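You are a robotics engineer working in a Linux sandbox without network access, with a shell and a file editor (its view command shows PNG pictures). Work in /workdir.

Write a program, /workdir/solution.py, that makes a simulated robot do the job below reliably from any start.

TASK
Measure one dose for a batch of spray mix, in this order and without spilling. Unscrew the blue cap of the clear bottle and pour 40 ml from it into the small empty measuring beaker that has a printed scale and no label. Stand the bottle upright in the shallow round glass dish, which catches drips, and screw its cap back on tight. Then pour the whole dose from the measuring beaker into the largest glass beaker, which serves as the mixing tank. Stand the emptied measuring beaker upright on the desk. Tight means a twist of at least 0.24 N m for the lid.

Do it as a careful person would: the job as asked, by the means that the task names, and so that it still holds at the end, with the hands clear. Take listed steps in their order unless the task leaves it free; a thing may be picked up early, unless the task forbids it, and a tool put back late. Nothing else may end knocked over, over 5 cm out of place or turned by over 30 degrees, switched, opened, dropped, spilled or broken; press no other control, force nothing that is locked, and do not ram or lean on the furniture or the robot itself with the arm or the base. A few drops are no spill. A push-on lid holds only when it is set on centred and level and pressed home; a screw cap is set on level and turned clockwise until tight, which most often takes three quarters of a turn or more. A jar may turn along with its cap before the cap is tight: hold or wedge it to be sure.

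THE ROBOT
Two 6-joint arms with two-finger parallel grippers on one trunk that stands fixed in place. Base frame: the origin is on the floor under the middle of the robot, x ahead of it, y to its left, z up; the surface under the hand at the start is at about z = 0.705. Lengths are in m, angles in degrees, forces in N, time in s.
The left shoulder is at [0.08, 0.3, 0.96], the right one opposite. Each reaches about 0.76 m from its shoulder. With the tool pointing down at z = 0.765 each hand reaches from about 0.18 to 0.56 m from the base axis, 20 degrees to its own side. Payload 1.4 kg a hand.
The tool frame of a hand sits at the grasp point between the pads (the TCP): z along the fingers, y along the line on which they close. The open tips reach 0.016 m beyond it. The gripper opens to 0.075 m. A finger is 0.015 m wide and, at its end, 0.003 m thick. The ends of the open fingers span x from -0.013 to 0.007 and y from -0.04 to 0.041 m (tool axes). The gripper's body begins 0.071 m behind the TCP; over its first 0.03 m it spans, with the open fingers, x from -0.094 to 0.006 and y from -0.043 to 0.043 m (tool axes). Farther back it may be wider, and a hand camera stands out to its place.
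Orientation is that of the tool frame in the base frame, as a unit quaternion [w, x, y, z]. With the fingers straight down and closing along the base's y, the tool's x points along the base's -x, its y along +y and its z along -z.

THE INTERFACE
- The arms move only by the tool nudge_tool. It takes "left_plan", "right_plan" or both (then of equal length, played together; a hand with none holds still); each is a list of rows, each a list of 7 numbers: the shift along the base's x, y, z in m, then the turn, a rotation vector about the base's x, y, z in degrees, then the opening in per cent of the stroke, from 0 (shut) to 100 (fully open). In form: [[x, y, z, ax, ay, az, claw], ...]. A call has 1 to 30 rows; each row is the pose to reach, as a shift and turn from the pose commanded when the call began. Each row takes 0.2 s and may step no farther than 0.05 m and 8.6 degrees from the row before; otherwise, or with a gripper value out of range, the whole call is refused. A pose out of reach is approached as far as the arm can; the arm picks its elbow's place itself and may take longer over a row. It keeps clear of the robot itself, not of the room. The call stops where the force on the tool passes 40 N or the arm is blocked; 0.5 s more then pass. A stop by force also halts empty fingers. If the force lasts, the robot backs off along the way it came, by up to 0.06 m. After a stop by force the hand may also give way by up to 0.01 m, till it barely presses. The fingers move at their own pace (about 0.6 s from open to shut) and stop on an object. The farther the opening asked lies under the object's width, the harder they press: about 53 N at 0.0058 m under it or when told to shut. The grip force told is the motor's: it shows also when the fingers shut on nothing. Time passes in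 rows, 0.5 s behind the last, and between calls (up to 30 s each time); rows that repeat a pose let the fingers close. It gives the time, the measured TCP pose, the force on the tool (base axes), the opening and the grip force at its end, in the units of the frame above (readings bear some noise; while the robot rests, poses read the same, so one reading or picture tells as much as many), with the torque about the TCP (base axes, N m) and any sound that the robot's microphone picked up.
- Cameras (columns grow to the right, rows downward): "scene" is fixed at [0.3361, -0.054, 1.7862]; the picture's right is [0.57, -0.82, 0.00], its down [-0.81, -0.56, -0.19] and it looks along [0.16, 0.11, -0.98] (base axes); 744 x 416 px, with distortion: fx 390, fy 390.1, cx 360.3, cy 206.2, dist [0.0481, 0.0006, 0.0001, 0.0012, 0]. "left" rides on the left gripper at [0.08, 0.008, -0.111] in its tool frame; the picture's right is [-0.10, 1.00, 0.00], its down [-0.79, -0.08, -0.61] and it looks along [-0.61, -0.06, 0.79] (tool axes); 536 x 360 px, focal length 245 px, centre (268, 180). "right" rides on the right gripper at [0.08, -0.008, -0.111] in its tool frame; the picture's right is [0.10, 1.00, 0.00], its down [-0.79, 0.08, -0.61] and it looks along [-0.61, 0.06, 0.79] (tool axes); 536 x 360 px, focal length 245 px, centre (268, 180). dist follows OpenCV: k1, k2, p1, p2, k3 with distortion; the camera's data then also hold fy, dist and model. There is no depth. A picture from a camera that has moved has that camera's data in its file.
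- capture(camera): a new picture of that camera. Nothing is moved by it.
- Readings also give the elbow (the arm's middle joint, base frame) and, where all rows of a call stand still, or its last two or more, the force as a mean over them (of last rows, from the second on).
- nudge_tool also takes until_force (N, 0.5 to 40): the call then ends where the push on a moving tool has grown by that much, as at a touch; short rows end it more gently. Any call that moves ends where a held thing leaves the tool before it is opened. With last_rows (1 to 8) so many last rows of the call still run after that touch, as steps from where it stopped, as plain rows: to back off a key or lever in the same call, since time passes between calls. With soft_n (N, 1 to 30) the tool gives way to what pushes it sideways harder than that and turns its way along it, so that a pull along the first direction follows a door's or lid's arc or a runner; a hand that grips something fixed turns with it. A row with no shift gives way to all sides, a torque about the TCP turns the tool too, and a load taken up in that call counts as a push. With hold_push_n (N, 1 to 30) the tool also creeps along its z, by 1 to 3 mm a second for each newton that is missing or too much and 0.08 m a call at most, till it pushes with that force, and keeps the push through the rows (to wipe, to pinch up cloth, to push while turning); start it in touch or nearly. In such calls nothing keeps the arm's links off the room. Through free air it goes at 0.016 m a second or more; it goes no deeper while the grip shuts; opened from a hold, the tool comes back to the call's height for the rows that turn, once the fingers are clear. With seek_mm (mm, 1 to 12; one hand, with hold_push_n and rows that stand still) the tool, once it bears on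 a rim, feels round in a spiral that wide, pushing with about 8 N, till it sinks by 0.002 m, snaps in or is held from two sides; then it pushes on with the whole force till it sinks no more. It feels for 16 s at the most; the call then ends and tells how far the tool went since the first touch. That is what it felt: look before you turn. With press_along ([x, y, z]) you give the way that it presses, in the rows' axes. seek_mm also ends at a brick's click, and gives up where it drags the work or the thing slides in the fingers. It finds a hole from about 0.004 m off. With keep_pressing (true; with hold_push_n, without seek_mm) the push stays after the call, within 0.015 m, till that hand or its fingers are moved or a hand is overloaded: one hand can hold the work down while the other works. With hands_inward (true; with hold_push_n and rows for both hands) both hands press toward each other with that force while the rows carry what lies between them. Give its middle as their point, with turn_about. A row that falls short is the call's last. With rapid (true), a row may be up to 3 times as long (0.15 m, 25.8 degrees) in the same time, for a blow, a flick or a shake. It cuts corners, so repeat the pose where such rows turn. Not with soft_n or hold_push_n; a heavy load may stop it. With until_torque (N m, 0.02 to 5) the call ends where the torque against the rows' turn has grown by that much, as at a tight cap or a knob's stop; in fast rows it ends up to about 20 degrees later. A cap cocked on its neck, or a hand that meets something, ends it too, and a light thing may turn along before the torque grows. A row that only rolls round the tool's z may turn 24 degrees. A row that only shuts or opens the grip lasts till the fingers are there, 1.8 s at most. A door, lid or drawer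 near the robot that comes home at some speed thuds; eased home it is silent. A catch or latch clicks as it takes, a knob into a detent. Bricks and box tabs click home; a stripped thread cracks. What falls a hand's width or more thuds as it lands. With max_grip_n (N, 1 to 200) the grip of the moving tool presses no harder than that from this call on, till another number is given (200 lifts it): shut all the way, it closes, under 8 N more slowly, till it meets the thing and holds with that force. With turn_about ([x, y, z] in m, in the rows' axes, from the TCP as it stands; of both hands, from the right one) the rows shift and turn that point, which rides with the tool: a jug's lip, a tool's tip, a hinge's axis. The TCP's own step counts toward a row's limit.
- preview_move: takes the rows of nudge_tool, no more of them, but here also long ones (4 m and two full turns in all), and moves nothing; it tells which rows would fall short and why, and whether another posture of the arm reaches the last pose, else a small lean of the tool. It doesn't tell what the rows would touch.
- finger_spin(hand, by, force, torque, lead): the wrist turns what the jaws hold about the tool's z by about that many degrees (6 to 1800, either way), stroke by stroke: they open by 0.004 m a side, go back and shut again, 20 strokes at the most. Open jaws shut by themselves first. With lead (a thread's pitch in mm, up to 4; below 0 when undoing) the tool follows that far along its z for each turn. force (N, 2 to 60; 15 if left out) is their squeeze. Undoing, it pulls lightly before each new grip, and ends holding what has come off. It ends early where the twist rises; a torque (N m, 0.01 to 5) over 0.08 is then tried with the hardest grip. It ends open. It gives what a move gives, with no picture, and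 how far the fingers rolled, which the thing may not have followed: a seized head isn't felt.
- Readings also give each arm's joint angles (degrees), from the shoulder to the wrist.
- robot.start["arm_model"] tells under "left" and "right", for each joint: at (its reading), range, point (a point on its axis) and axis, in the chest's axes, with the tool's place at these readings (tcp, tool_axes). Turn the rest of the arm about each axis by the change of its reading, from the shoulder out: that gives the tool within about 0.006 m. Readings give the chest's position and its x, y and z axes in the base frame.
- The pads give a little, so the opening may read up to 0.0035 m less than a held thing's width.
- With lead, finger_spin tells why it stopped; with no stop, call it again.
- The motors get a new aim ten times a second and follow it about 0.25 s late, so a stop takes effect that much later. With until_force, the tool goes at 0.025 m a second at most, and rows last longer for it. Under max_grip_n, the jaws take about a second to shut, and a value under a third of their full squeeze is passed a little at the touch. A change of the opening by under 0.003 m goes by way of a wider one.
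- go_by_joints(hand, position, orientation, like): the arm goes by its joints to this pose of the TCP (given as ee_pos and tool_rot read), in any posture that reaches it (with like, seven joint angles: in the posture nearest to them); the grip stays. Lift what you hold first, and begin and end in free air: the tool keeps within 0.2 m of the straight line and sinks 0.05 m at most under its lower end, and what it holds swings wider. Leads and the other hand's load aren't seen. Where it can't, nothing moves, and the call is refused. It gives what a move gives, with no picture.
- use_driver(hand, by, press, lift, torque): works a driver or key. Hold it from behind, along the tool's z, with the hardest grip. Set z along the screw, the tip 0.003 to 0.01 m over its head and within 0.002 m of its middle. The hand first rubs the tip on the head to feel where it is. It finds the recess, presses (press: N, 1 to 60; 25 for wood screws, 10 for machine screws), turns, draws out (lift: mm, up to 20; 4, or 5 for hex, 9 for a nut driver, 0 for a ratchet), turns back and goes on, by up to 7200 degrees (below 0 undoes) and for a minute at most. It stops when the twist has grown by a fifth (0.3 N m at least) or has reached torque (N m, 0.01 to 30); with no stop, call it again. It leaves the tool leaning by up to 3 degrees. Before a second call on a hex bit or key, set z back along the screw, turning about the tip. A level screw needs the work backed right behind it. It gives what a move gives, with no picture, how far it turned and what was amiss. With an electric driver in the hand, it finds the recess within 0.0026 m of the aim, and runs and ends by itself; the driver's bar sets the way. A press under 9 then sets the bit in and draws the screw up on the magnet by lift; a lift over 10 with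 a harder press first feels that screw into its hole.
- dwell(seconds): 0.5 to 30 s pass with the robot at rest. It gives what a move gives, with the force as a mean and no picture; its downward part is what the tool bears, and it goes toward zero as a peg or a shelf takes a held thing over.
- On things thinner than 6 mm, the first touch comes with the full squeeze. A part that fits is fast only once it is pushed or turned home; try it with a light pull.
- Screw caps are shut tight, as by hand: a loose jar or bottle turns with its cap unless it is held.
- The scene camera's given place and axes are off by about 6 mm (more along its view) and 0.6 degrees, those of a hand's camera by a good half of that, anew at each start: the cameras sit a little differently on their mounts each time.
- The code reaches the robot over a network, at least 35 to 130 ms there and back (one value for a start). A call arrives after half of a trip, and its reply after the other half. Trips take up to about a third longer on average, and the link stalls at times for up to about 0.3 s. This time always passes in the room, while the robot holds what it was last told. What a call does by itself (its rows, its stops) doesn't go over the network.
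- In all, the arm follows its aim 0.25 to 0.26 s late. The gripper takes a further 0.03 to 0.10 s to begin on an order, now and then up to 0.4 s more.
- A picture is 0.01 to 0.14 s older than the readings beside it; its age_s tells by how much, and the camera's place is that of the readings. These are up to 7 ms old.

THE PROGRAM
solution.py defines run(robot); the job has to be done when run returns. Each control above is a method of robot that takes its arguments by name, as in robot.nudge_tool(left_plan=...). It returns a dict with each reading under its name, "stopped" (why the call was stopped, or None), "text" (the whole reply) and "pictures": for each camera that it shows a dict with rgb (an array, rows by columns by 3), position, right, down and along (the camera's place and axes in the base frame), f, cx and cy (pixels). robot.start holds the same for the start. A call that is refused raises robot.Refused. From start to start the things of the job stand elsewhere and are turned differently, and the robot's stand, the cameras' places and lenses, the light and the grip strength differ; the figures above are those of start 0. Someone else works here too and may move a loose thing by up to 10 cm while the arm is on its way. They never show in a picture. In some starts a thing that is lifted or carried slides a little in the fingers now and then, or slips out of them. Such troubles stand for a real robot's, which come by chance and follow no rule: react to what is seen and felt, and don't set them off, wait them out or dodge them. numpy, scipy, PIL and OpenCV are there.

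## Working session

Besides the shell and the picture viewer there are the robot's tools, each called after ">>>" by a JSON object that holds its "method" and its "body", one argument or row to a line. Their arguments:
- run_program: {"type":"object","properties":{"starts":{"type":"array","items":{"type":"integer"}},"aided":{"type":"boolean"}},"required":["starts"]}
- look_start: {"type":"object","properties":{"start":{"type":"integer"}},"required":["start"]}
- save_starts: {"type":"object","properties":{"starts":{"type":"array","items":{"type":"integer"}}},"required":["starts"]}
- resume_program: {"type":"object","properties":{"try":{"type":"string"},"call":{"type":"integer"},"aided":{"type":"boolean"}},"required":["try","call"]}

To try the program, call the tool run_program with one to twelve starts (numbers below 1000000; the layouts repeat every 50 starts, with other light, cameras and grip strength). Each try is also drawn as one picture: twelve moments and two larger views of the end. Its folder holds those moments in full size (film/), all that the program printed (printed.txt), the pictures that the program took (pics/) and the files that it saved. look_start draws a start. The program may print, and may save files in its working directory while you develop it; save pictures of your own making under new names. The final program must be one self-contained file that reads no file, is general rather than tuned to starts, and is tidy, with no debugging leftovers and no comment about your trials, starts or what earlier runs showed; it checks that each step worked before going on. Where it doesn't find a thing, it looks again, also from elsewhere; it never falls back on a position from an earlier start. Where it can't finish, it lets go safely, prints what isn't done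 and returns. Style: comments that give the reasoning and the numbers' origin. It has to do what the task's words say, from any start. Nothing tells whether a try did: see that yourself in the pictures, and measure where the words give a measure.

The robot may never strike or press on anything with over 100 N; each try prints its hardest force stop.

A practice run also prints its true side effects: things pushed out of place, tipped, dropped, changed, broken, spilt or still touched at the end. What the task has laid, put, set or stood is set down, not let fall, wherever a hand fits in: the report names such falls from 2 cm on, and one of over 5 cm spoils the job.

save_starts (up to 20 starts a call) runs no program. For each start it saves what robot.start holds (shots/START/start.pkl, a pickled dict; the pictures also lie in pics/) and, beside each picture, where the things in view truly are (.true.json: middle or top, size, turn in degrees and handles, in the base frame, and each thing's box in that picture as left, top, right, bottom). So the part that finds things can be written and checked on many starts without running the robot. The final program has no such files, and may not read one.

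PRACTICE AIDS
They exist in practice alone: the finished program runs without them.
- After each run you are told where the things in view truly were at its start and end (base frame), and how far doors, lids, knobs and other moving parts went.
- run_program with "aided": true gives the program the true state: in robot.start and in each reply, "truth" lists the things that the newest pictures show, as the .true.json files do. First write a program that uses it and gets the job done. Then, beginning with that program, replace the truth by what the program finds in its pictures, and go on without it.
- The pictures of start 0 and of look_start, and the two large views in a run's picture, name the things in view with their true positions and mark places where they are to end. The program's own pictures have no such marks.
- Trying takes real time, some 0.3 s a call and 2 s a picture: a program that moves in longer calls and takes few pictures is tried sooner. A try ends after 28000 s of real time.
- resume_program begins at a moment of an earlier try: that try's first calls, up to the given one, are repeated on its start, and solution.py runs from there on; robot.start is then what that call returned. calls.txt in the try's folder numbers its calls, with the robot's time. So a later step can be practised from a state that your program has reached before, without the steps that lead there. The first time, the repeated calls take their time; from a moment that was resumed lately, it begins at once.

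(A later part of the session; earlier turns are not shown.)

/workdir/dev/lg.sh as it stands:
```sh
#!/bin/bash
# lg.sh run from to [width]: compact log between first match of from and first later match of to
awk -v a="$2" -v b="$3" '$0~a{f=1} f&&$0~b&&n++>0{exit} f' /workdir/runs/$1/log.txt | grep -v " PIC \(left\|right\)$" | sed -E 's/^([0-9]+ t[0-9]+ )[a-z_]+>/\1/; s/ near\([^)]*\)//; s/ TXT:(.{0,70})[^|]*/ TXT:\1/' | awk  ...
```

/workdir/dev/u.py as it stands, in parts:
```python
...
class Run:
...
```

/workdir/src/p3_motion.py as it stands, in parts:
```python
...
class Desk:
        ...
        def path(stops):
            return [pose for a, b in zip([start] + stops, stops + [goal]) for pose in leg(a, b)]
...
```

>>> {"method": "run_program", "body": {
  "starts": [1,8,14,16,15,17,53,50],
  "aided": true
}}

```text
start 1: the program ran to its end; ended at 356 s after 305 calls; force stops 0; side effects: none; picture: runs/014_start1/film.png
truly, at the start (base frame, m): working methanol bottle middle [0.365, -0.266, 0.771], turned 162.0 degrees; one hundred millilitre beaker middle [0.4, -0.07, 0.741], turned -90.0 degrees; petri dish middle [0.47, -0.347, 0.712], turned -99.0 degrees; large beaker middle [0.434, 0.245, 0.768], turned 167.0 degrees; preparation desk middle [0.65, 0.275, 0.354], turned -90.0 degrees; lid middle [0.365, -0.266, 0.833], turned 162.0 degrees; white bench wipe middle [0.594, 0.268, 0.708], its own corners [[0.52, 0.336, 0.708], [0.526, 0.199, 0.71], [0.664, 0.2, 0.708], [0.657, 0.338, 0.71]], 100% lying open; blank data disc middle [0.61, -0.3, 0.706], turned -107.0 degrees; solvent beaker middle [0.58, 0.47, 0.741], turned -90.0 degrees; red-capped sample vial middle [0.57, 0.12, 0.725], turned -110.0 degrees; extract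 beaker middle [0.61, -0.15, 0.735], turned -90.0 degrees; sample vial middle [0.61, 0.12, 0.725], turned -72.0 degrees; green-capped standard vial middle [0.57, 0.08, 0.725], turned -101.0 degrees; sample vial middle [0.61, 0.1, 0.725], turned -85.0 degrees; sample vial middle [0.61, 0.08, 0.725], turned -98.0 degrees; white-capped blank vial middle [0.57, 0.04, 0.725], turned -74.0 degrees
truly, at the end (base frame, m): working methanol bottle middle [0.473, -0.345, 0.775], turned 139.0 degrees; one hundred millilitre beaker middle [0.404, -0.075, 0.741], turned -90.0 degrees; petri dish middle [0.47, -0.339, 0.712], turned -93.0 degrees; large beaker middle [0.434, 0.245, 0.768], turned 167.0 degrees; preparation desk middle [0.65, 0.275, 0.354], turned -90.0 degrees; lid middle [0.473, -0.345, 0.837], turned 155.0 degrees; solvent beaker middle [0.58, 0.47, 0.741], turned -90.0 degrees
truly, parts that move: sniffer switch turns from -7 (shut) to 7 (open) degrees: -7 at the start, -7 to -7 on the way, -7 at the end; timer clear key slides from 0 (shut) to 2 (open) mm: -0 at the start, -0 to -0 on the way, -0 at the end; timer start key slides from 0 (shut) to 2 (open) mm: -0 at the start, -0 to -0 on the way, -0 at the end; timer min key slides from 0 (shut) to 2 (open) mm: -0 at the start, -0 to -0 on the way, -0 at the end
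The measuring beaker holds 39.7 ml.
The job is done.

start 8: the program ran to its end; ended at 330 s after 264 calls; force stops 0; side effects: none; picture: runs/014_start8/film.png
truly, at the start (base frame, m): working methanol bottle middle [0.297, -0.239, 0.771], turned 56.0 degrees; one hundred millilitre beaker middle [0.4, 0.03, 0.741], turned -90.0 degrees; petri dish middle [0.452, -0.323, 0.712], turned -136.0 degrees; large beaker middle [0.353, 0.24, 0.768], turned -98.0 degrees; preparation desk middle [0.65, 0.375, 0.354], turned -90.0 degrees; lid middle [0.297, -0.239, 0.833], turned 56.0 degrees; red-capped sample vial middle [0.57, 0.22, 0.725], turned -110.0 degrees; green-capped standard vial middle [0.57, 0.18, 0.725], turned -101.0 degrees; white bench wipe middle [0.594, 0.368, 0.708], its own corners [[0.52, 0.436, 0.708], [0.526, 0.299, 0.71], [0.664, 0.3, 0.708], [0.657, 0.438, 0.71]], 100% lying open; sample vial middle [0.61, 0.22, 0.725], turned -72.0 degrees; white-capped blank vial middle [0.57, 0.14, 0.725], turned -74.0 degrees; sample vial middle [0.61, 0.2, 0.725], turned -85.0 degrees; sample vial middle [0.61, 0.18, 0.725], turned -98.0 degrees; blank data disc middle [0.61, -0.2, 0.706], turned -107.0 degrees; vial rack of the day middle [0.59, 0.15, 0.714], turned -90.0 degrees; sample vial middle [0.61, 0.14, 0.725], turned -107.0 degrees
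truly, at the end (base frame, m): working methanol bottle middle [0.458, -0.314, 0.775], turned 38.0 degrees; one hundred millilitre beaker middle [0.404, 0.031, 0.741], turned -89.0 degrees; petri dish middle [0.456, -0.308, 0.712], turned -134.0 degrees; large beaker middle [0.353, 0.24, 0.768], turned -98.0 degrees; preparation desk middle [0.65, 0.375, 0.354], turned -90.0 degrees; lid middle [0.458, -0.314, 0.837], turned 71.0 degrees; white chromatograph oven door middle [0.307, -0.803, 0.957], turned to 0.0 degrees (shut 0.0, open 100.0)
truly, parts that move: white chromatograph oven door turns from 0 (shut) to 100 (open) degrees: 0 at the start, 0 to 0 on the way, 0 at the end; timer start key slides from 0 (shut) to 2 (open) mm: -0 at the start, -0 to -0 on the way, -0 at the end; timer min key slides from 0 (shut) to 2 (open) mm: -0 at the start, -0 to -0 on the way, -0 at the end; sniffer switch turns from -7 (shut) to 7 (open) degrees: -7 at the start, -7 to -7 on the way, -7 at the end; timer clear key slides from 0 (shut) to 2 (open) mm: -0 at the start, -0 to -0 on the way, -0 at the end
The measuring beaker holds 41.7 ml.
The job is done.

start 14: the program ran to its end; ended at 404 s after 366 calls; force stops 0; side effects: none; picture: runs/014_start14/film.png
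truly, at the start (base frame, m): working methanol bottle middle [0.362, -0.327, 0.771], turned 51.0 degrees; one hundred millilitre beaker middle [0.4, -0.07, 0.741], turned -90.0 degrees; petri dish middle [0.382, -0.191, 0.712], turned -149.0 degrees; large beaker middle [0.325, 0.169, 0.768], turned -83.0 degrees; preparation desk middle [0.65, 0.275, 0.354], turned -90.0 degrees; lid middle [0.362, -0.327, 0.833], turned 51.0 degrees; white bench wipe middle [0.594, 0.268, 0.708], its own corners [[0.52, 0.336, 0.708], [0.526, 0.199, 0.71], [0.664, 0.2, 0.708], [0.657, 0.338, 0.71]], 100% lying open; blank data disc middle [0.61, -0.3, 0.706], turned -107.0 degrees; solvent beaker middle [0.58, 0.47, 0.741], turned -90.0 degrees; red-capped sample vial middle [0.57, 0.12, 0.725], turned -110.0 degrees; extract beaker middle [0.61, -0.15, 0.735], turned -90.0 degrees; sample vial middle [0.61, 0.12, 0.725], turned -72.0 degrees; green-capped standard vial middle [0.57, 0.08, 0.725], turned -101.0 degrees; sample vial middle [0.61, 0.1, 0.725], turned -85.0 degrees; sample vial middle [0.61, 0.08, 0.725], turned -98.0 degrees; white-capped blank vial middle [0.57, 0.04, 0.725], turned -74.0 degrees
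truly, at the end (base frame, m): working methanol bottle middle [0.38, -0.182, 0.775], turned 69.0 degrees; one hundred millilitre beaker middle [0.4, -0.073, 0.741], turned -92.0 degrees; petri dish middle [0.377, -0.177, 0.712], turned -145.0 degrees; large beaker middle [0.326, 0.17, 0.768], turned -84.0 degrees; preparation desk middle [0.65, 0.275, 0.354], turned -90.0 degrees; lid middle [0.38, -0.182, 0.837], turned 89.0 degrees; solvent beaker middle [0.58, 0.47, 0.741], turned -90.0 degrees
truly, parts that move: timer clear key slides from 0 (shut) to 2 (open) mm: -0 at the start, -0 to -0 on the way, -0 at the end; timer start key slides from 0 (shut) to 2 (open) mm: -0 at the start, -0 to -0 on the way, -0 at the end; timer min key slides from 0 (shut) to 2 (open) mm: -0 at the start, -0 to -0 on the way, -0 at the end; sniffer switch turns from -7 (shut) to 7 (open) degrees: -7 at the start, -7 to -7 on the way, -7 at the end
The measuring beaker holds 39.4 ml.
While trying to screw the cap on tight: the cap does not go over the neck
The job is done.

start 16: the program ran to its end; ended at 346 s after 303 calls; force stops 0; side effects: beaker tipped; beaker is still touched; picture: runs/014_start16/film.png
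truly, at the start (base frame, m): working methanol bottle middle [0.409, -0.057, 0.771], turned 111.0 degrees; one hundred millilitre beaker middle [0.5, 0.03, 0.741], turned -90.0 degrees; petri dish middle [0.526, -0.236, 0.712], turned 106.0 degrees; large beaker middle [0.561, 0.191, 0.768], turned 9.0 degrees; preparation desk middle [0.75, 0.375, 0.354], turned -90.0 degrees; lid middle [0.409, -0.057, 0.833], turned 111.0 degrees; red-capped sample vial middle [0.67, 0.22, 0.725], turned -110.0 degrees; green-capped standard vial middle [0.67, 0.18, 0.725], turned -101.0 degrees; white bench wipe middle [0.694, 0.368, 0.708], its own corners [[0.62, 0.436, 0.708], [0.626, 0.299, 0.71], [0.764, 0.3, 0.708], [0.757, 0.438, 0.71]], 100% lying open; white-capped blank vial middle [0.67, 0.14, 0.725], turned -74.0 degrees; sample vial middle [0.71, 0.22, 0.725], turned -72.0 degrees; sample vial middle [0.71, 0.2, 0.725], turned -85.0 degrees; sample vial middle [0.71, 0.18, 0.725], turned -98.0 degrees; vial rack of the day middle [0.69, 0.15, 0.714], turned -90.0 degrees; blank data disc middle [0.71, -0.2, 0.706], turned -107.0 degrees; sample vial middle [0.71, 0.14, 0.725], turned -107.0 degrees
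truly, at the end (base frame, m): working methanol bottle middle [0.53, -0.231, 0.775], turned 88.0 degrees; one hundred millilitre beaker middle [0.178, 0.383, 0.906], turned -59.0 degrees; petri dish middle [0.524, -0.227, 0.712], turned 98.0 degrees; large beaker middle [0.561, 0.191, 0.768], turned 9.0 degrees; preparation desk middle [0.75, 0.375, 0.354], turned -90.0 degrees; lid middle [0.53, -0.231, 0.837], turned 116.0 degrees
truly, parts that move: timer start key slides from 0 (shut) to 2 (open) mm: -0 at the start, -0 to -0 on the way, -0 at the end; timer min key slides from 0 (shut) to 2 (open) mm: -0 at the start, -0 to -0 on the way, -0 at the end; timer clear key slides from 0 (shut) to 2 (open) mm: -0 at the start, -0 to -0 on the way, -0 at the end
While trying to pour 40 ml into the measuring beaker: the right hand has no clear way
The measuring beaker holds 41.0 ml.
While trying to pour the dose into the tank: the beaker slipped out of the left hand
While trying to pour the dose into the tank: the left hand shut to 0.000 m, not on the beaker
While trying to pour the dose into the tank: the beaker is not to be seen
Not done: pour the dose into the tank; stand the measuring beaker on the desk.

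start 15: the program ran to its end; ended at 344 s after 276 calls; force stops 0; side effects: none; picture: runs/014_start15/film.png
truly, at the start (base frame, m): working methanol bottle middle [0.485, -0.369, 0.771], turned 87.0 degrees; one hundred millilitre beaker middle [0.45, -0.07, 0.741], turned -90.0 degrees; petri dish middle [0.519, -0.224, 0.712], turned -18.0 degrees; large beaker middle [0.435, 0.23, 0.768], turned 83.0 degrees; preparation desk middle [0.7, 0.275, 0.354], turned -90.0 degrees; white bench wipe middle [0.644, 0.268, 0.708], its own corners [[0.57, 0.336, 0.708], [0.576, 0.199, 0.71], [0.714, 0.2, 0.708], [0.707, 0.338, 0.71]], 100% lying open; lid middle [0.485, -0.369, 0.833], turned 87.0 degrees; solvent beaker middle [0.63, 0.47, 0.741], turned -90.0 degrees; red-capped sample vial middle [0.62, 0.12, 0.725], turned -110.0 degrees; white chromatograph oven door middle [0.357, -0.903, 0.957], turned to 0.0 degrees (shut 0.0, open 100.0); green-capped standard vial middle [0.62, 0.08, 0.725], turned -101.0 degrees; sample vial middle [0.66, 0.12, 0.725], turned -72.0 degrees; sample vial middle [0.66, 0.1, 0.725], turned -85.0 degrees; white-capped blank vial middle [0.62, 0.04, 0.725], turned -74.0 degrees; sample vial middle [0.66, 0.08, 0.725], turned -98.0 degrees; vial rack of the day middle [0.64, 0.05, 0.714], turned -90.0 degrees
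truly, at the end (base frame, m): working methanol bottle middle [0.522, -0.218, 0.775], turned 103.0 degrees; one hundred millilitre beaker middle [0.457, -0.074, 0.741], turned -84.0 degrees; petri dish middle [0.516, -0.214, 0.712], turned -20.0 degrees; large beaker middle [0.435, 0.23, 0.768], turned 83.0 degrees; preparation desk middle [0.7, 0.275, 0.354], turned -90.0 degrees; lid middle [0.522, -0.218, 0.837], turned 78.0 degrees
truly, parts that move: white chromatograph oven door turns from 0 (shut) to 100 (open) degrees: 0 at the start, 0 to 0 on the way, 0 at the end; sniffer switch turns from -7 (shut) to 7 (open) degrees: -7 at the start, -7 to -7 on the way, -7 at the end; timer clear key slides from 0 (shut) to 2 (open) mm: -0 at the start, -0 to -0 on the way, -0 at the end; timer start key slides from 0 (shut) to 2 (open) mm: -0 at the start, -0 to -0 on the way, -0 at the end; timer min key slides from 0 (shut) to 2 (open) mm: -0 at the start, -0 to -0 on the way, -0 at the end
The measuring beaker holds 40.5 ml.
The job is done.

start 17: the program ran to its end; ended at 366 s after 316 calls; force stops 0; side effects: none; picture: runs/014_start17/film.png
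truly, at the start (base frame, m): working methanol bottle middle [0.338, -0.065, 0.771], turned 126.0 degrees; one hundred millilitre beaker middle [0.45, 0.03, 0.741], turned -90.0 degrees; petri dish middle [0.507, -0.08, 0.712], turned -164.0 degrees; large beaker middle [0.494, 0.334, 0.768], turned -29.0 degrees; preparation desk middle [0.7, 0.375, 0.354], turned -90.0 degrees; lid middle [0.338, -0.065, 0.833], turned 126.0 degrees; red-capped sample vial middle [0.62, 0.22, 0.725], turned -110.0 degrees; green-capped standard vial middle [0.62, 0.18, 0.725], turned -101.0 degrees; white bench wipe middle [0.644, 0.368, 0.708], its own corners [[0.57, 0.436, 0.708], [0.576, 0.299, 0.71], [0.714, 0.3, 0.708], [0.707, 0.438, 0.71]], 100% lying open; sample vial middle [0.66, 0.22, 0.725], turned -72.0 degrees; white-capped blank vial middle [0.62, 0.14, 0.725], turned -74.0 degrees; sample vial middle [0.66, 0.2, 0.725], turned -85.0 degrees; sample vial middle [0.66, 0.18, 0.725], turned -98.0 degrees; blank data disc middle [0.66, -0.2, 0.706], turned -107.0 degrees; vial rack of the day middle [0.64, 0.15, 0.714], turned -90.0 degrees; sample vial middle [0.66, 0.14, 0.725], turned -107.0 degrees
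truly, at the end (base frame, m): working methanol bottle middle [0.506, -0.069, 0.775], turned 107.0 degrees; one hundred millilitre beaker middle [0.454, 0.027, 0.741], turned -90.0 degrees; petri dish middle [0.5, -0.071, 0.712], turned -162.0 degrees; large beaker middle [0.494, 0.334, 0.768], turned -29.0 degrees; preparation desk middle [0.7, 0.375, 0.354], turned -90.0 degrees; white chromatograph oven door middle [0.357, -0.803, 0.957], turned to 0.0 degrees (shut 0.0, open 100.0)
truly, parts that move: white chromatograph oven door turns from 0 (shut) to 100 (open) degrees: 0 at the start, 0 to 0 on the way, 0 at the end; timer min key slides from 0 (shut) to 2 (open) mm: -0 at the start, -0 to -0 on the way, -0 at the end; timer start key slides from 0 (shut) to 2 (open) mm: -0 at the start, -0 to -0 on the way, -0 at the end
The measuring beaker holds 39.1 ml.
The job is done.

start 53: the program ran to its end; ended at 488 s after 389 calls; force stops 0; side effects: none; picture: runs/014_start53/film.png
truly, at the start (base frame, m): working methanol bottle middle [0.353, -0.15, 0.771], turned 88.0 degrees; one hundred millilitre beaker middle [0.45, -0.02, 0.741], turned -90.0 degrees; petri dish middle [0.519, -0.36, 0.712], turned -140.0 degrees; large beaker middle [0.411, 0.226, 0.768], turned 62.0 degrees; preparation desk middle [0.7, 0.325, 0.354], turned -90.0 degrees; lid middle [0.353, -0.15, 0.833], turned 88.0 degrees; red-capped sample vial middle [0.62, 0.17, 0.725], turned -110.0 degrees; white bench wipe middle [0.644, 0.318, 0.708], its own corners [[0.57, 0.386, 0.708], [0.576, 0.249, 0.71], [0.714, 0.25, 0.708], [0.707, 0.388, 0.71]], 100% lying open; blank data disc middle [0.66, -0.25, 0.706], turned -107.0 degrees; green-capped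 standard vial middle [0.62, 0.13, 0.725], turned -101.0 degrees; sample vial middle [0.66, 0.17, 0.725], turned -72.0 degrees; sample vial middle [0.66, 0.15, 0.725], turned -85.0 degrees; white-capped blank vial middle [0.62, 0.09, 0.725], turned -74.0 degrees; sample vial middle [0.66, 0.13, 0.725], turned -98.0 degrees; solvent beaker middle [0.63, 0.52, 0.741], turned -90.0 degrees; vial rack of the day middle [0.64, 0.1, 0.714], turned -90.0 degrees
truly, at the end (base frame, m): working methanol bottle middle [0.529, -0.357, 0.775], turned 49.0 degrees; one hundred millilitre beaker middle [0.453, -0.022, 0.741], turned -81.0 degrees; petri dish middle [0.525, -0.351, 0.712], turned -126.0 degrees; large beaker middle [0.411, 0.226, 0.768], turned 62.0 degrees; preparation desk middle [0.7, 0.325, 0.354], turned -90.0 degrees; lid middle [0.529, -0.357, 0.837], turned 16.0 degrees
truly, parts that move: timer start key slides from 0 (shut) to 2 (open) mm: -0 at the start, -0 to -0 on the way, -0 at the end; timer min key slides from 0 (shut) to 2 (open) mm: -0 at the start, -0 to -0 on the way, -0 at the end; sniffer switch turns from -7 (shut) to 7 (open) degrees: -7 at the start, -7 to -7 on the way, -7 at the end; timer clear key slides from 0 (shut) to 2 (open) mm: -0 at the start, -0 to -0 on the way, -0 at the end
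While trying to pour 40 ml into the measuring beaker: the liquid's surface does not show
The measuring beaker holds 39.8 ml.
While trying to screw the cap on tight: the left hand's camera does not find the cap
The job is done.

start 50: the program ran to its end; ended at 365 s after 331 calls; force stops 0; side effects: none; picture: runs/014_start50/film.png
truly, at the start (base frame, m): working methanol bottle middle [0.432, -0.111, 0.771], turned 156.0 degrees; one hundred millilitre beaker middle [0.45, -0.02, 0.741], turned -90.0 degrees; petri dish middle [0.538, -0.164, 0.712], turned 2.0 degrees; large beaker middle [0.352, 0.159, 0.768], turned 11.0 degrees; preparation desk middle [0.7, 0.325, 0.354], turned -90.0 degrees; lid middle [0.432, -0.111, 0.833], turned 156.0 degrees; white bench wipe middle [0.644, 0.318, 0.708], its own corners [[0.57, 0.386, 0.708], [0.576, 0.249, 0.71], [0.714, 0.25, 0.708], [0.707, 0.388, 0.71]], 100% lying open; red-capped sample vial middle [0.62, 0.17, 0.725], turned -110.0 degrees; blank data disc middle [0.66, -0.25, 0.706], turned -107.0 degrees; green-capped standard vial middle [0.62, 0.13, 0.725], turned -101.0 degrees; sample vial middle [0.66, 0.17, 0.725], turned -72.0 degrees; sample vial middle [0.66, 0.15, 0.725], turned -85.0 degrees; white-capped blank vial middle [0.62, 0.09, 0.725], turned -74.0 degrees; solvent beaker middle [0.63, 0.52, 0.741], turned -90.0 degrees; sample vial middle [0.66, 0.13, 0.725], turned -98.0 degrees; vial rack of the day middle [0.64, 0.1, 0.714], turned -90.0 degrees
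truly, at the end (base frame, m): working methanol bottle middle [0.541, -0.158, 0.775], turned 157.0 degrees; one hundred millilitre beaker middle [0.445, -0.017, 0.741], turned -100.0 degrees; petri dish middle [0.535, -0.157, 0.712], turned -7.0 degrees; large beaker middle [0.352, 0.159, 0.768], turned 11.0 degrees; preparation desk middle [0.7, 0.325, 0.354], turned -90.0 degrees; lid middle [0.541, -0.158, 0.837], turned 156.0 degrees
truly, parts that move: timer min key slides from 0 (shut) to 2 (open) mm: -0 at the start, -0 to -0 on the way, -0 at the end; timer start key slides from 0 (shut) to 2 (open) mm: -0 at the start, -0 to -0 on the way, -0 at the end; timer clear key slides from 0 (shut) to 2 (open) mm: -0 at the start, -0 to -0 on the way, -0 at the end
While trying to pour 40 ml into the measuring beaker: the bottle slipped out of the right hand
The measuring beaker holds 40.5 ml.
The job is done.
```

```bash
cd /workdir; dev/lg.sh 014_start16 'empty_beaker' 'ZZZ' 260 | head -70
```

```text
262 t290 take_beaker>approach>travel L13 d(258,-336,-126) r(2,-57,-61) c100 ->(447,68,811) F(-1,1,2) M(5,6,0) o75.1 
263 t292 take_beaker>approach>wait L3 d(0,0,0) r(0,0,0) c100 ->(446,67,811) F(-1,1,1) M(1,7,1) o75.1  {find beaker r0.03 -> 0.52 (494.5,25.8,710.3) axis(-0,1)}
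265 t294 take_beaker>settle L5 d(38,-33,-25) r(-2,-1,-0) c100 ->(486,32,788) F(-3,3,3) M(0,-3,-5) o75.1 
266 t295 take_beaker>settle L1 d(-2,3,-3) r(0,1,0) c100 ->(485,33,786) F(-2,1,3) M(3,-7,3) o75.1  {find beaker r0.01 -> 0.48 (495.1,28.8,708.4) axis(1,-0)}
268 t297 take_beaker>settle L4 d(13,-6,-32) r(0,0,0) c100 ->(494,28,752) F(-2,2,4) M(7,5,2) o75.1 
269 t298 take_beaker>settle L1 d(4,-1,3) r(-0,-1,0) c100 ->(499,27,754) F(-3,1,3) M(3,6,-1) o75.1 
270 t299 take_beaker>shut_on L1 d(0,0,0) r(0,0,0) c0 ->(500,27,755) F(-3,1,3) M(3,1,1) o53.7 max_grip_n=30
271 t301 lift>settle L4 d(0,0,35) r(0,0,0) c0 ->(497,29,776) F(4,-4,-6) M(-6,-9,4) o53.7  |b(497,32,761) t2 y-90
272 t302 lift>settle L1 d(3,-2,14) r(-1,-1,0) c0 ->(500,27,791) F(4,-3,-3) M(-2,-10,0) o53.7  |b(499,30,776) t0 y-90
273 t304 approach>travel L9 d(-58,138,103) r(20,20,-27) c0 ->(444,162,898) F(-0,-1,1) M(0,7,-2) o24.0  STOP:stopped in row 9 (left hand): the held thing left the tool; the commanded pose is now the measured one TXT:stopped in row 9 (left hand): the held thing 
274 t306 take_beaker>approach>travel L8 d(-68,38,-87) r(-16,-22,40) c0 ->(377,197,814) F(0,1,4) M(7,10,-9) o0.0 
275 t308 take_beaker>approach>wait L3 d(0,0,0) r(0,0,0) c0 ->(376,197,814) F(-0,1,3) M(1,4,-3) o0.0  {find beaker r0.03 -> 0.31 (479.4,191.9,728.9) axis(2,4)} {find beaker r0.13 -> 0.48 (459.9,94.5,707.8) axis(-1,0)}
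277 t310 take_beaker>approach>travel L2 d(32,-77,0) r(0,0,-9) c0 ->(407,123,814) F(-4,3,2) M(-6,-10,-4) o0.0 
278 t311 take_beaker>approach>wait L3 d(0,0,0) r(0,0,0) c0 ->(406,123,813) F(-1,1,1) M(-5,-5,0) o0.0  {find beaker r0.03 -> 0.54 (461.0,91.7,708.4) axis(1,-0)}
280 t313 take_beaker>settle L5 d(45,-26,-28) r(0,1,-0) c0 ->(454,98,786) F(-3,1,2) M(-2,-2,3) o0.0  {find beaker r0.01 -> 0.57 (462.6,91.0,707.7) axis(1,-1)}
282 t316 take_beaker>settle L5 d(12,-10,-33) r(0,0,-0) c0 ->(474,84,768) F(-2,3,6) M(6,19,-7) o0.0  |b(470,91,741) t0 y-127
283 t317 take_beaker>settle L2 d(-8,5,-14) r(1,2,0) c0 ->(476,83,767) F(-4,3,12) M(15,38,-6) o0.0 
284 t318 take_beaker>settle L2 d(-10,5,-13) r(2,3,0) c0 ->(477,83,766) F(-5,3,14) M(17,43,-6) o0.0  |b(472,90,741) t0 y-128
285 t318 take_beaker>shut_on L1 d(0,0,0) r(0,0,0) c0 ->(477,82,766) F(-6,4,14) M(11,37,-7) o0.0 max_grip_n=30
286 t324 take_beaker>shut_on>open L1 d(0,0,0) r(0,0,0) c100 ->(488,77,777) F(-2,1,11) M(12,25,-5) o29.7  |b(497,77,746) t15 y-124
287 t325 open L1 d(0,0,0) r(0,0,0) c100 ->(488,77,777) F(-2,2,10) M(13,21,-4) o29.7 
288 t326 withdraw>settle L4 d(0,0,25) r(0,0,0) c100 ->(476,83,778) F(2,-0,-1) M(-7,-7,-1) o29.9  |b(482,84,745) t11 y-124
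289 t328 withdraw>settle L4 d(12,-6,24) r(-2,-4,0) c100 ->(468,88,779) F(2,-1,1) M(8,8,-5) o30.3  |b(473,89,745) t10 y-124
290 t329 withdraw>settle L4 d(2,-1,51) r(-3,-5,-0) c100 ->(458,93,812) F(3,-0,-1) M(3,2,-3) o30.4  |b(463,94,777) t11 y-124
291 t330 withdraw>settle L1 d(12,-7,18) r(-2,-4,-0) c100 ->(465,88,824) F(4,-1,-4) M(8,12,1) o30.4  |b(471,88,788) t15 y-124 {recover TROUBLE the left hand shut to 0.000 m, not on the beaker}
292 t331 take_beaker>approach>travel L2 d(-52,29,-10) r(2,5,-0) c100 ->(418,112,822) F(4,-2,-1) M(5,11,-2) o30.4  |b(422,112,786) t11 y-125
293 t332 take_beaker>approach>settle L1 d(-5,4,-8) r(0,1,0) c100 ->(413,115,817) F(2,-1,-5) M(-12,-7,4) o30.4  |b(417,115,782) t10 y-125
294 t333 take_beaker>approach>wait L3 d(0,0,0) r(0,0,0) c100 ->(413,116,817) F(0,0,-2) M(-1,-3,-3) o30.5  {find beaker r0.03 -> 0.35 (496.3,44.0,702.1) axis(7,-2)}
296 t335 take_beaker>approach>travel L2 d(42,-46,-10) r(0,0,-3) c100 ->(455,73,811) F(-3,2,-2) M(-9,-8,-1) o30.5  |b(460,74,775) t10 y-127
297 t336 take_beaker>approach>wait L3 d(0,0,0) r(0,0,0) c100 ->(454,73,810) F(-3,0,-0) M(-1,-1,0) o30.6  {find beaker r0.03 -> 0.29 (526.7,8.4,703.1) axis(-3,-0)} {find beaker r0.13 -> 0.39 (601.6,-65.2,741.2) axis(1,4)}
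299 t339 take_beaker>approach>travel L5 d(96,-110,37) r(0,0,6) c100 ->(552,-37,848) F(1,-1,-1) M(4,2,4) o30.3  |b(556,-36,811) t10 y-121
300 t340 take_beaker>approach>wait L3 d(0,0,0) r(0,0,0) c100 ->(550,-38,847) F(-4,4,1) M(-4,-4,-4) o30.3  {find beaker r0.03 -> 0.43 (627.3,-96.0,775.7) axis(-0,1)} {find beaker r0.13 -> 0.41 (696.6,-127.4,775.6) axis(-1,-0)}
302 t346 take_beaker>approach>look_again>travel L15 d(-360,438,83) r(-6,57,54) c100 ->(197,400,933) F(4,2,0) M(5,3,-1) o30.5  |b(178,383,906) t43 y-59
303 t346 take_beaker>approach>look_again>scene PIC scene {recover TROUBLE the beaker is not to be seen}
```

View /workdir/runs/014_start16/film.png

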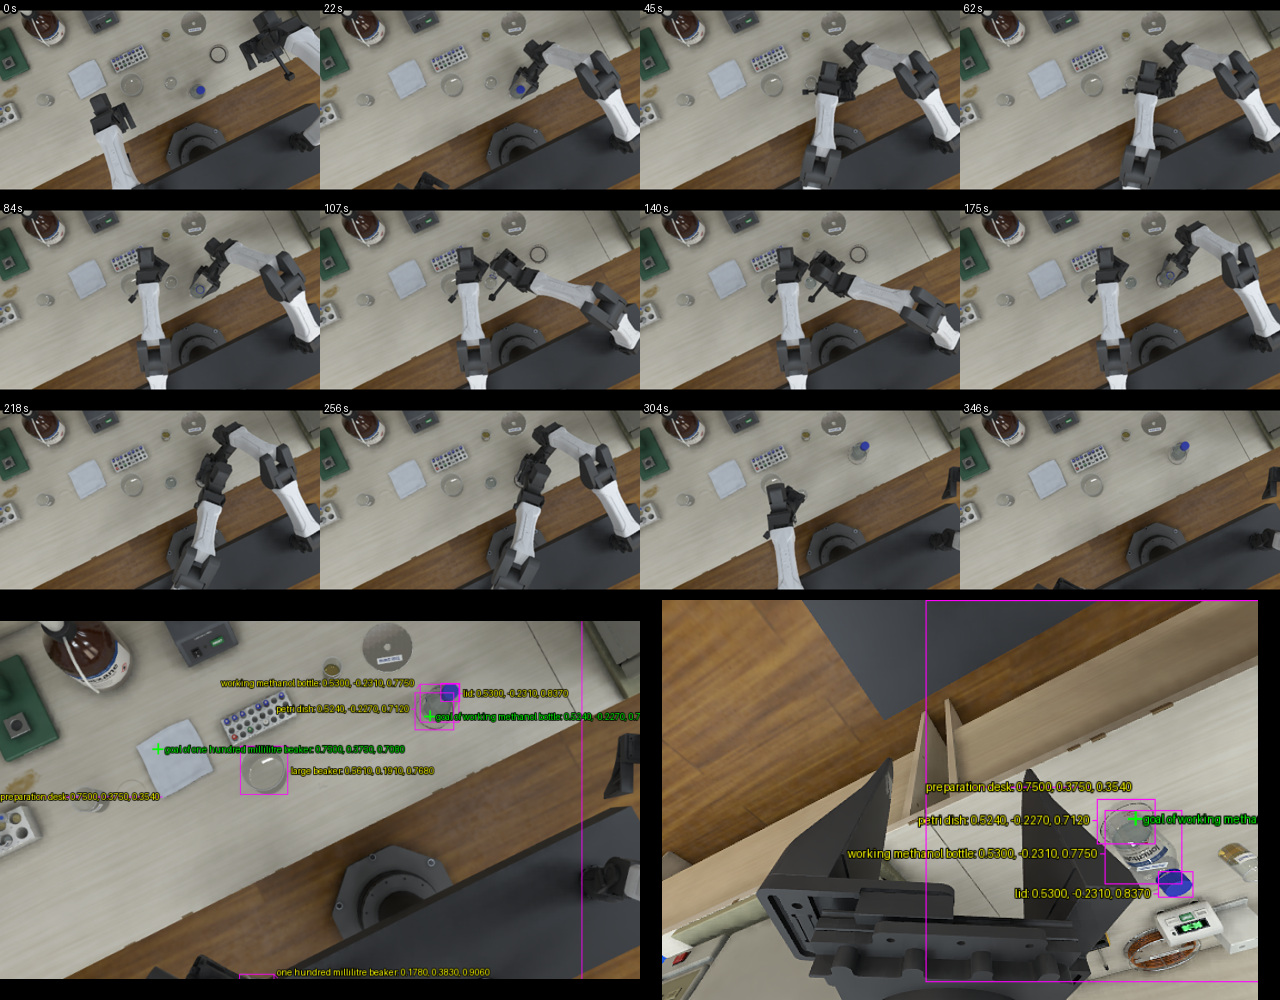

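```bash
cd /workdir && dev/lg.sh 014_start50 'pour_dose' 'meter' 250 | head -50; grep -n "STOP" runs/014_start{16,50}/log.txt | grep -v until_torque | cut -c1-500
```

```text
104 t97 approach>travel L6 d(104,165,-97) r(6,4,-6) c0 ->(514,65,823) F(-2,0,0) M(5,1,11) o32.0  |L(513,74,814) t9 y95
105 t97 approach>settle L1 d(0,1,-9) r(1,1,-1) c0 ->(513,65,814) F(-8,2,1) M(0,-1,5) o32.0  |L(513,74,806) t10 y94
106 t99 approach>wait L3 d(0,0,0) r(0,0,0) c0 ->(513,65,814) F(-5,2,1) M(-4,-3,7) o32.0  {find beaker r0.03 -> 0.42 (455.7,-25.2,713.9) axis(-3,3)}
108 t101 lift>settle R4 d(0,0,35) r(0,0,0) c0 ->(421,-103,792) F(5,-0,-6) M(14,-2,-4) o64.6  |B(431,-109,795) t1 y174
109 t102 lift>settle R1 d(1,2,12) r(1,0,-0) c0 ->(420,-100,814) F(4,-2,1) M(-17,1,4) o43.8  |B(430,-108,772) t0 y180
110 t103 open R1 d(0,0,0) r(0,0,0) c100 ->(420,-101,814) F(1,-0,-1) M(-7,5,2) o74.8 
111 t104 withdraw>settle R4 d(0,0,25) r(0,0,0) c100 ->(421,-101,837) F(1,-0,-3) M(-6,-6,-1) o74.8 
112 t106 withdraw>settle R4 d(6,-19,55) r(-0,0,0) c100 ->(424,-117,892) F(-3,2,-3) M(4,-1,-4) o74.8  {recover TROUBLE the bottle slipped out of the right hand}
113 t106 take_bottle>approach>travel R2 d(-4,18,13) r(-1,-1,-11) c100 ->(425,-102,910) F(8,-1,-2) M(2,-3,5) o74.8 
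114 t108 take_bottle>approach>wait R3 d(0,0,0) r(0,0,0) c100 ->(425,-102,910) F(4,-1,-1) M(-3,-2,3) o74.8  {fit_ring -> (422.6,-101.6,822.0) ax(1,-1,57)} {bottle_axis (0,-1)}
116 t110 take_bottle>grip_bottle>settle R6 d(-2,2,-69) r(1,1,-0) c100 ->(426,-100,848) F(1,-1,2) M(-7,2,3) o74.8 
117 t111 take_bottle>grip_bottle>settle R1 d(-4,0,-7) r(0,1,0) c100 ->(422,-100,839) F(2,-0,-0) M(-11,2,-1) o74.8  {fit_ring -> (422.7,-102.0,818.6) ax(0,2,57)}
119 t112 take_bottle>grip_bottle>settle R4 d(1,1,-32) r(0,-0,0) c100 ->(419,-100,807) F(-4,-0,2) M(-10,5,-1) o74.8 
120 t113 take_bottle>grip_bottle>settle R1 d(3,1,0) r(0,-1,-0) c100 ->(423,-99,806) F(-4,0,2) M(-9,-2,-1) o74.8  {fit_ring -> (422.6,-102.6,817.9) ax(-0,2,57)}
122 t115 take_bottle>grip_bottle>settle R4 d(-1,-0,-38) r(-1,0,0) c100 ->(423,-99,771) F(-3,-0,3) M(-1,1,3) o74.8 
123 t115 take_bottle>grip_bottle>settle R1 d(-1,-1,-3) r(-1,0,-0) c100 ->(422,-99,768) F(-5,2,3) M(14,0,-3) o74.8  {fit_ring -> (422.5,-102.2,817.2) ax(-0,1,57)}
125 t117 take_bottle>grip_bottle>shut_on R1 d(0,0,0) r(0,0,0) c0 ->(422,-99,769) F(-2,-1,2) M(-4,-2,2) o64.6  {fit_ring -> (423.5,-102.0,817.3) ax(0,1,57)}
127 t118 approach>travel L1 d(-3,6,0) r(0,-0,0) c0 ->(510,69,808) F(-1,-1,-0) M(5,4,9) o32.0  |L(508,78,799) t11 y94
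128 t119 approach>wait L3 d(0,0,0) r(0,0,0) c0 ->(510,69,808) F(1,-1,-0) M(5,0,4) o32.0  {find beaker r0.03 -> 0.47 (456.6,-29.9,709.2) axis(-4,-2)}
130 t121 lift>settle R4 d(0,0,35) r(0,0,0) c0 ->(418,-101,784) F(3,-1,-6) M(17,-6,3) o64.6  |B(426,-110,786) t2 y179
131 t122 lift>settle R2 d(4,2,19) r(2,-1,0) c0 ->(419,-102,795) F(-3,0,-3) M(-6,-4,-6) o64.6  |B(427,-110,796) t2 y180
132 t125 travel R11 d(89,12,17) r(2,-1,4) c0 ->(510,-92,823) F(-12,2,-1) M(-16,-6,-1) o64.6  |B(518,-102,825) t1 y-176 {fit_ring -> (509.8,-94.8,871.8) ax(-2,2,57)}
134 t127 meter>aim>tip_to R7 d(1,1,-5) r(-24,-25,-0) c0 ->(508,-91,810) F(6,1,-4) M(5,6,3) o64.6  |B(511,-101,808) t33 y-169 {tip_to 35.0 read 33.01}

runs/014_start16/log.txt:422:273 t304 empty_beaker>approach>travel L9 d(-58,138,103) r(20,20,-27) c0 ->(444,162,898) F(-0,-1,1) M(0,7,-2) o24.0  STOP:stopped in row 9 (left hand): the held thing left the tool; the commanded pose is now the measured one TXT:stopped in row 9 (left hand): the held thing left the tool; the commanded pose is now the measured one |b(467,93,741) t0 y-127
```

```bash
cd /workdir && python - <<'EOF'
import sys; sys.path.insert(0,'dev')
from u import *
r=Run('014_start16')
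print(r.calls[273][2]['text'][:1500])
print([ (t['name'],t['centre'],t.get('tilt')) for t in r.calls[273][2]['truth'] if 'hundred' in t['name']])
for k in (272,273,274,275,276): print(k,[ (t['centre'],t.get('tilt')) for t in r.calls[k][2].get('truth') or [] if 'hundred' in t['name']])
print(np.array(r.calls[273][1]['left_plan'])[:,:3]*1000)
EOF
```

```text
time: 304.3
left_ee_pos: [0.4435, 0.1615, 0.8977]
left_tool_rot: [0.213, 0.463, 0.85, -0.133]
left_ft_force: [-0.2, -1.2, 0.8]
left_torque: [0.0, 0.07, -0.02]
left_opening: 0.024
left_gripper_force: 0.1
left_joint angles: [15.3, 20.0, 0.0, 101.0, 37.5, 69.8, -38.0]
left_elbow: [0.1654, 0.2702, 1.2081]
right_ee_pos: [0.195, -0.4019, 0.9386]
right_tool_rot: [-0.009, 0.277, 0.961, 0.026]
right_ft_force: [0.2, 0.1, -0.2]
right_torque: [0.01, -0.02, 0.01]
right_opening: 0.0749
right_gripper_force: 0.0
right_joint angles: [-37.9, -10.3, 0.0, 123.8, 68.6, 87.6, -5.7]
right_elbow: [0.0376, -0.2821, 1.218]
left joints allow a turn about the tool's z of: [80.0, -160.0]
chest position: [0.0, 0.0001, 0.9601]
chest axes: [[1.0, 0.0, 0.0], [0.0, 1.0, 0.0], [0.0, 0.0, 1.0]]
stopped in row 9 (left hand): the held thing left the tool; the commanded pose is now the measured one
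[('one hundred millilitre beaker', [0.467, 0.093, 0.741], 0)]
272 [([0.499, 0.03, 0.776], 0)]
273 [([0.467, 0.093, 0.741], 0)]
274 [([0.467, 0.093, 0.741], 0)]
275 [([0.467, 0.093, 0.741], 0)]
276 [([0.467, 0.093, 0.741], 0)]
[[ -3.6   8.6   6.4]
 [-10.8  25.9  19.3]
 [-18.   43.1  32.2]
 [-25.3  60.4  45. ]
 [-32.5  77.6  57.9]
 [-39.7  94.9  70.7]
 [-46.9 112.1  83.6]
 [-54.1 129.4  96.5]
 [-57.7 138.  102.9]]
```

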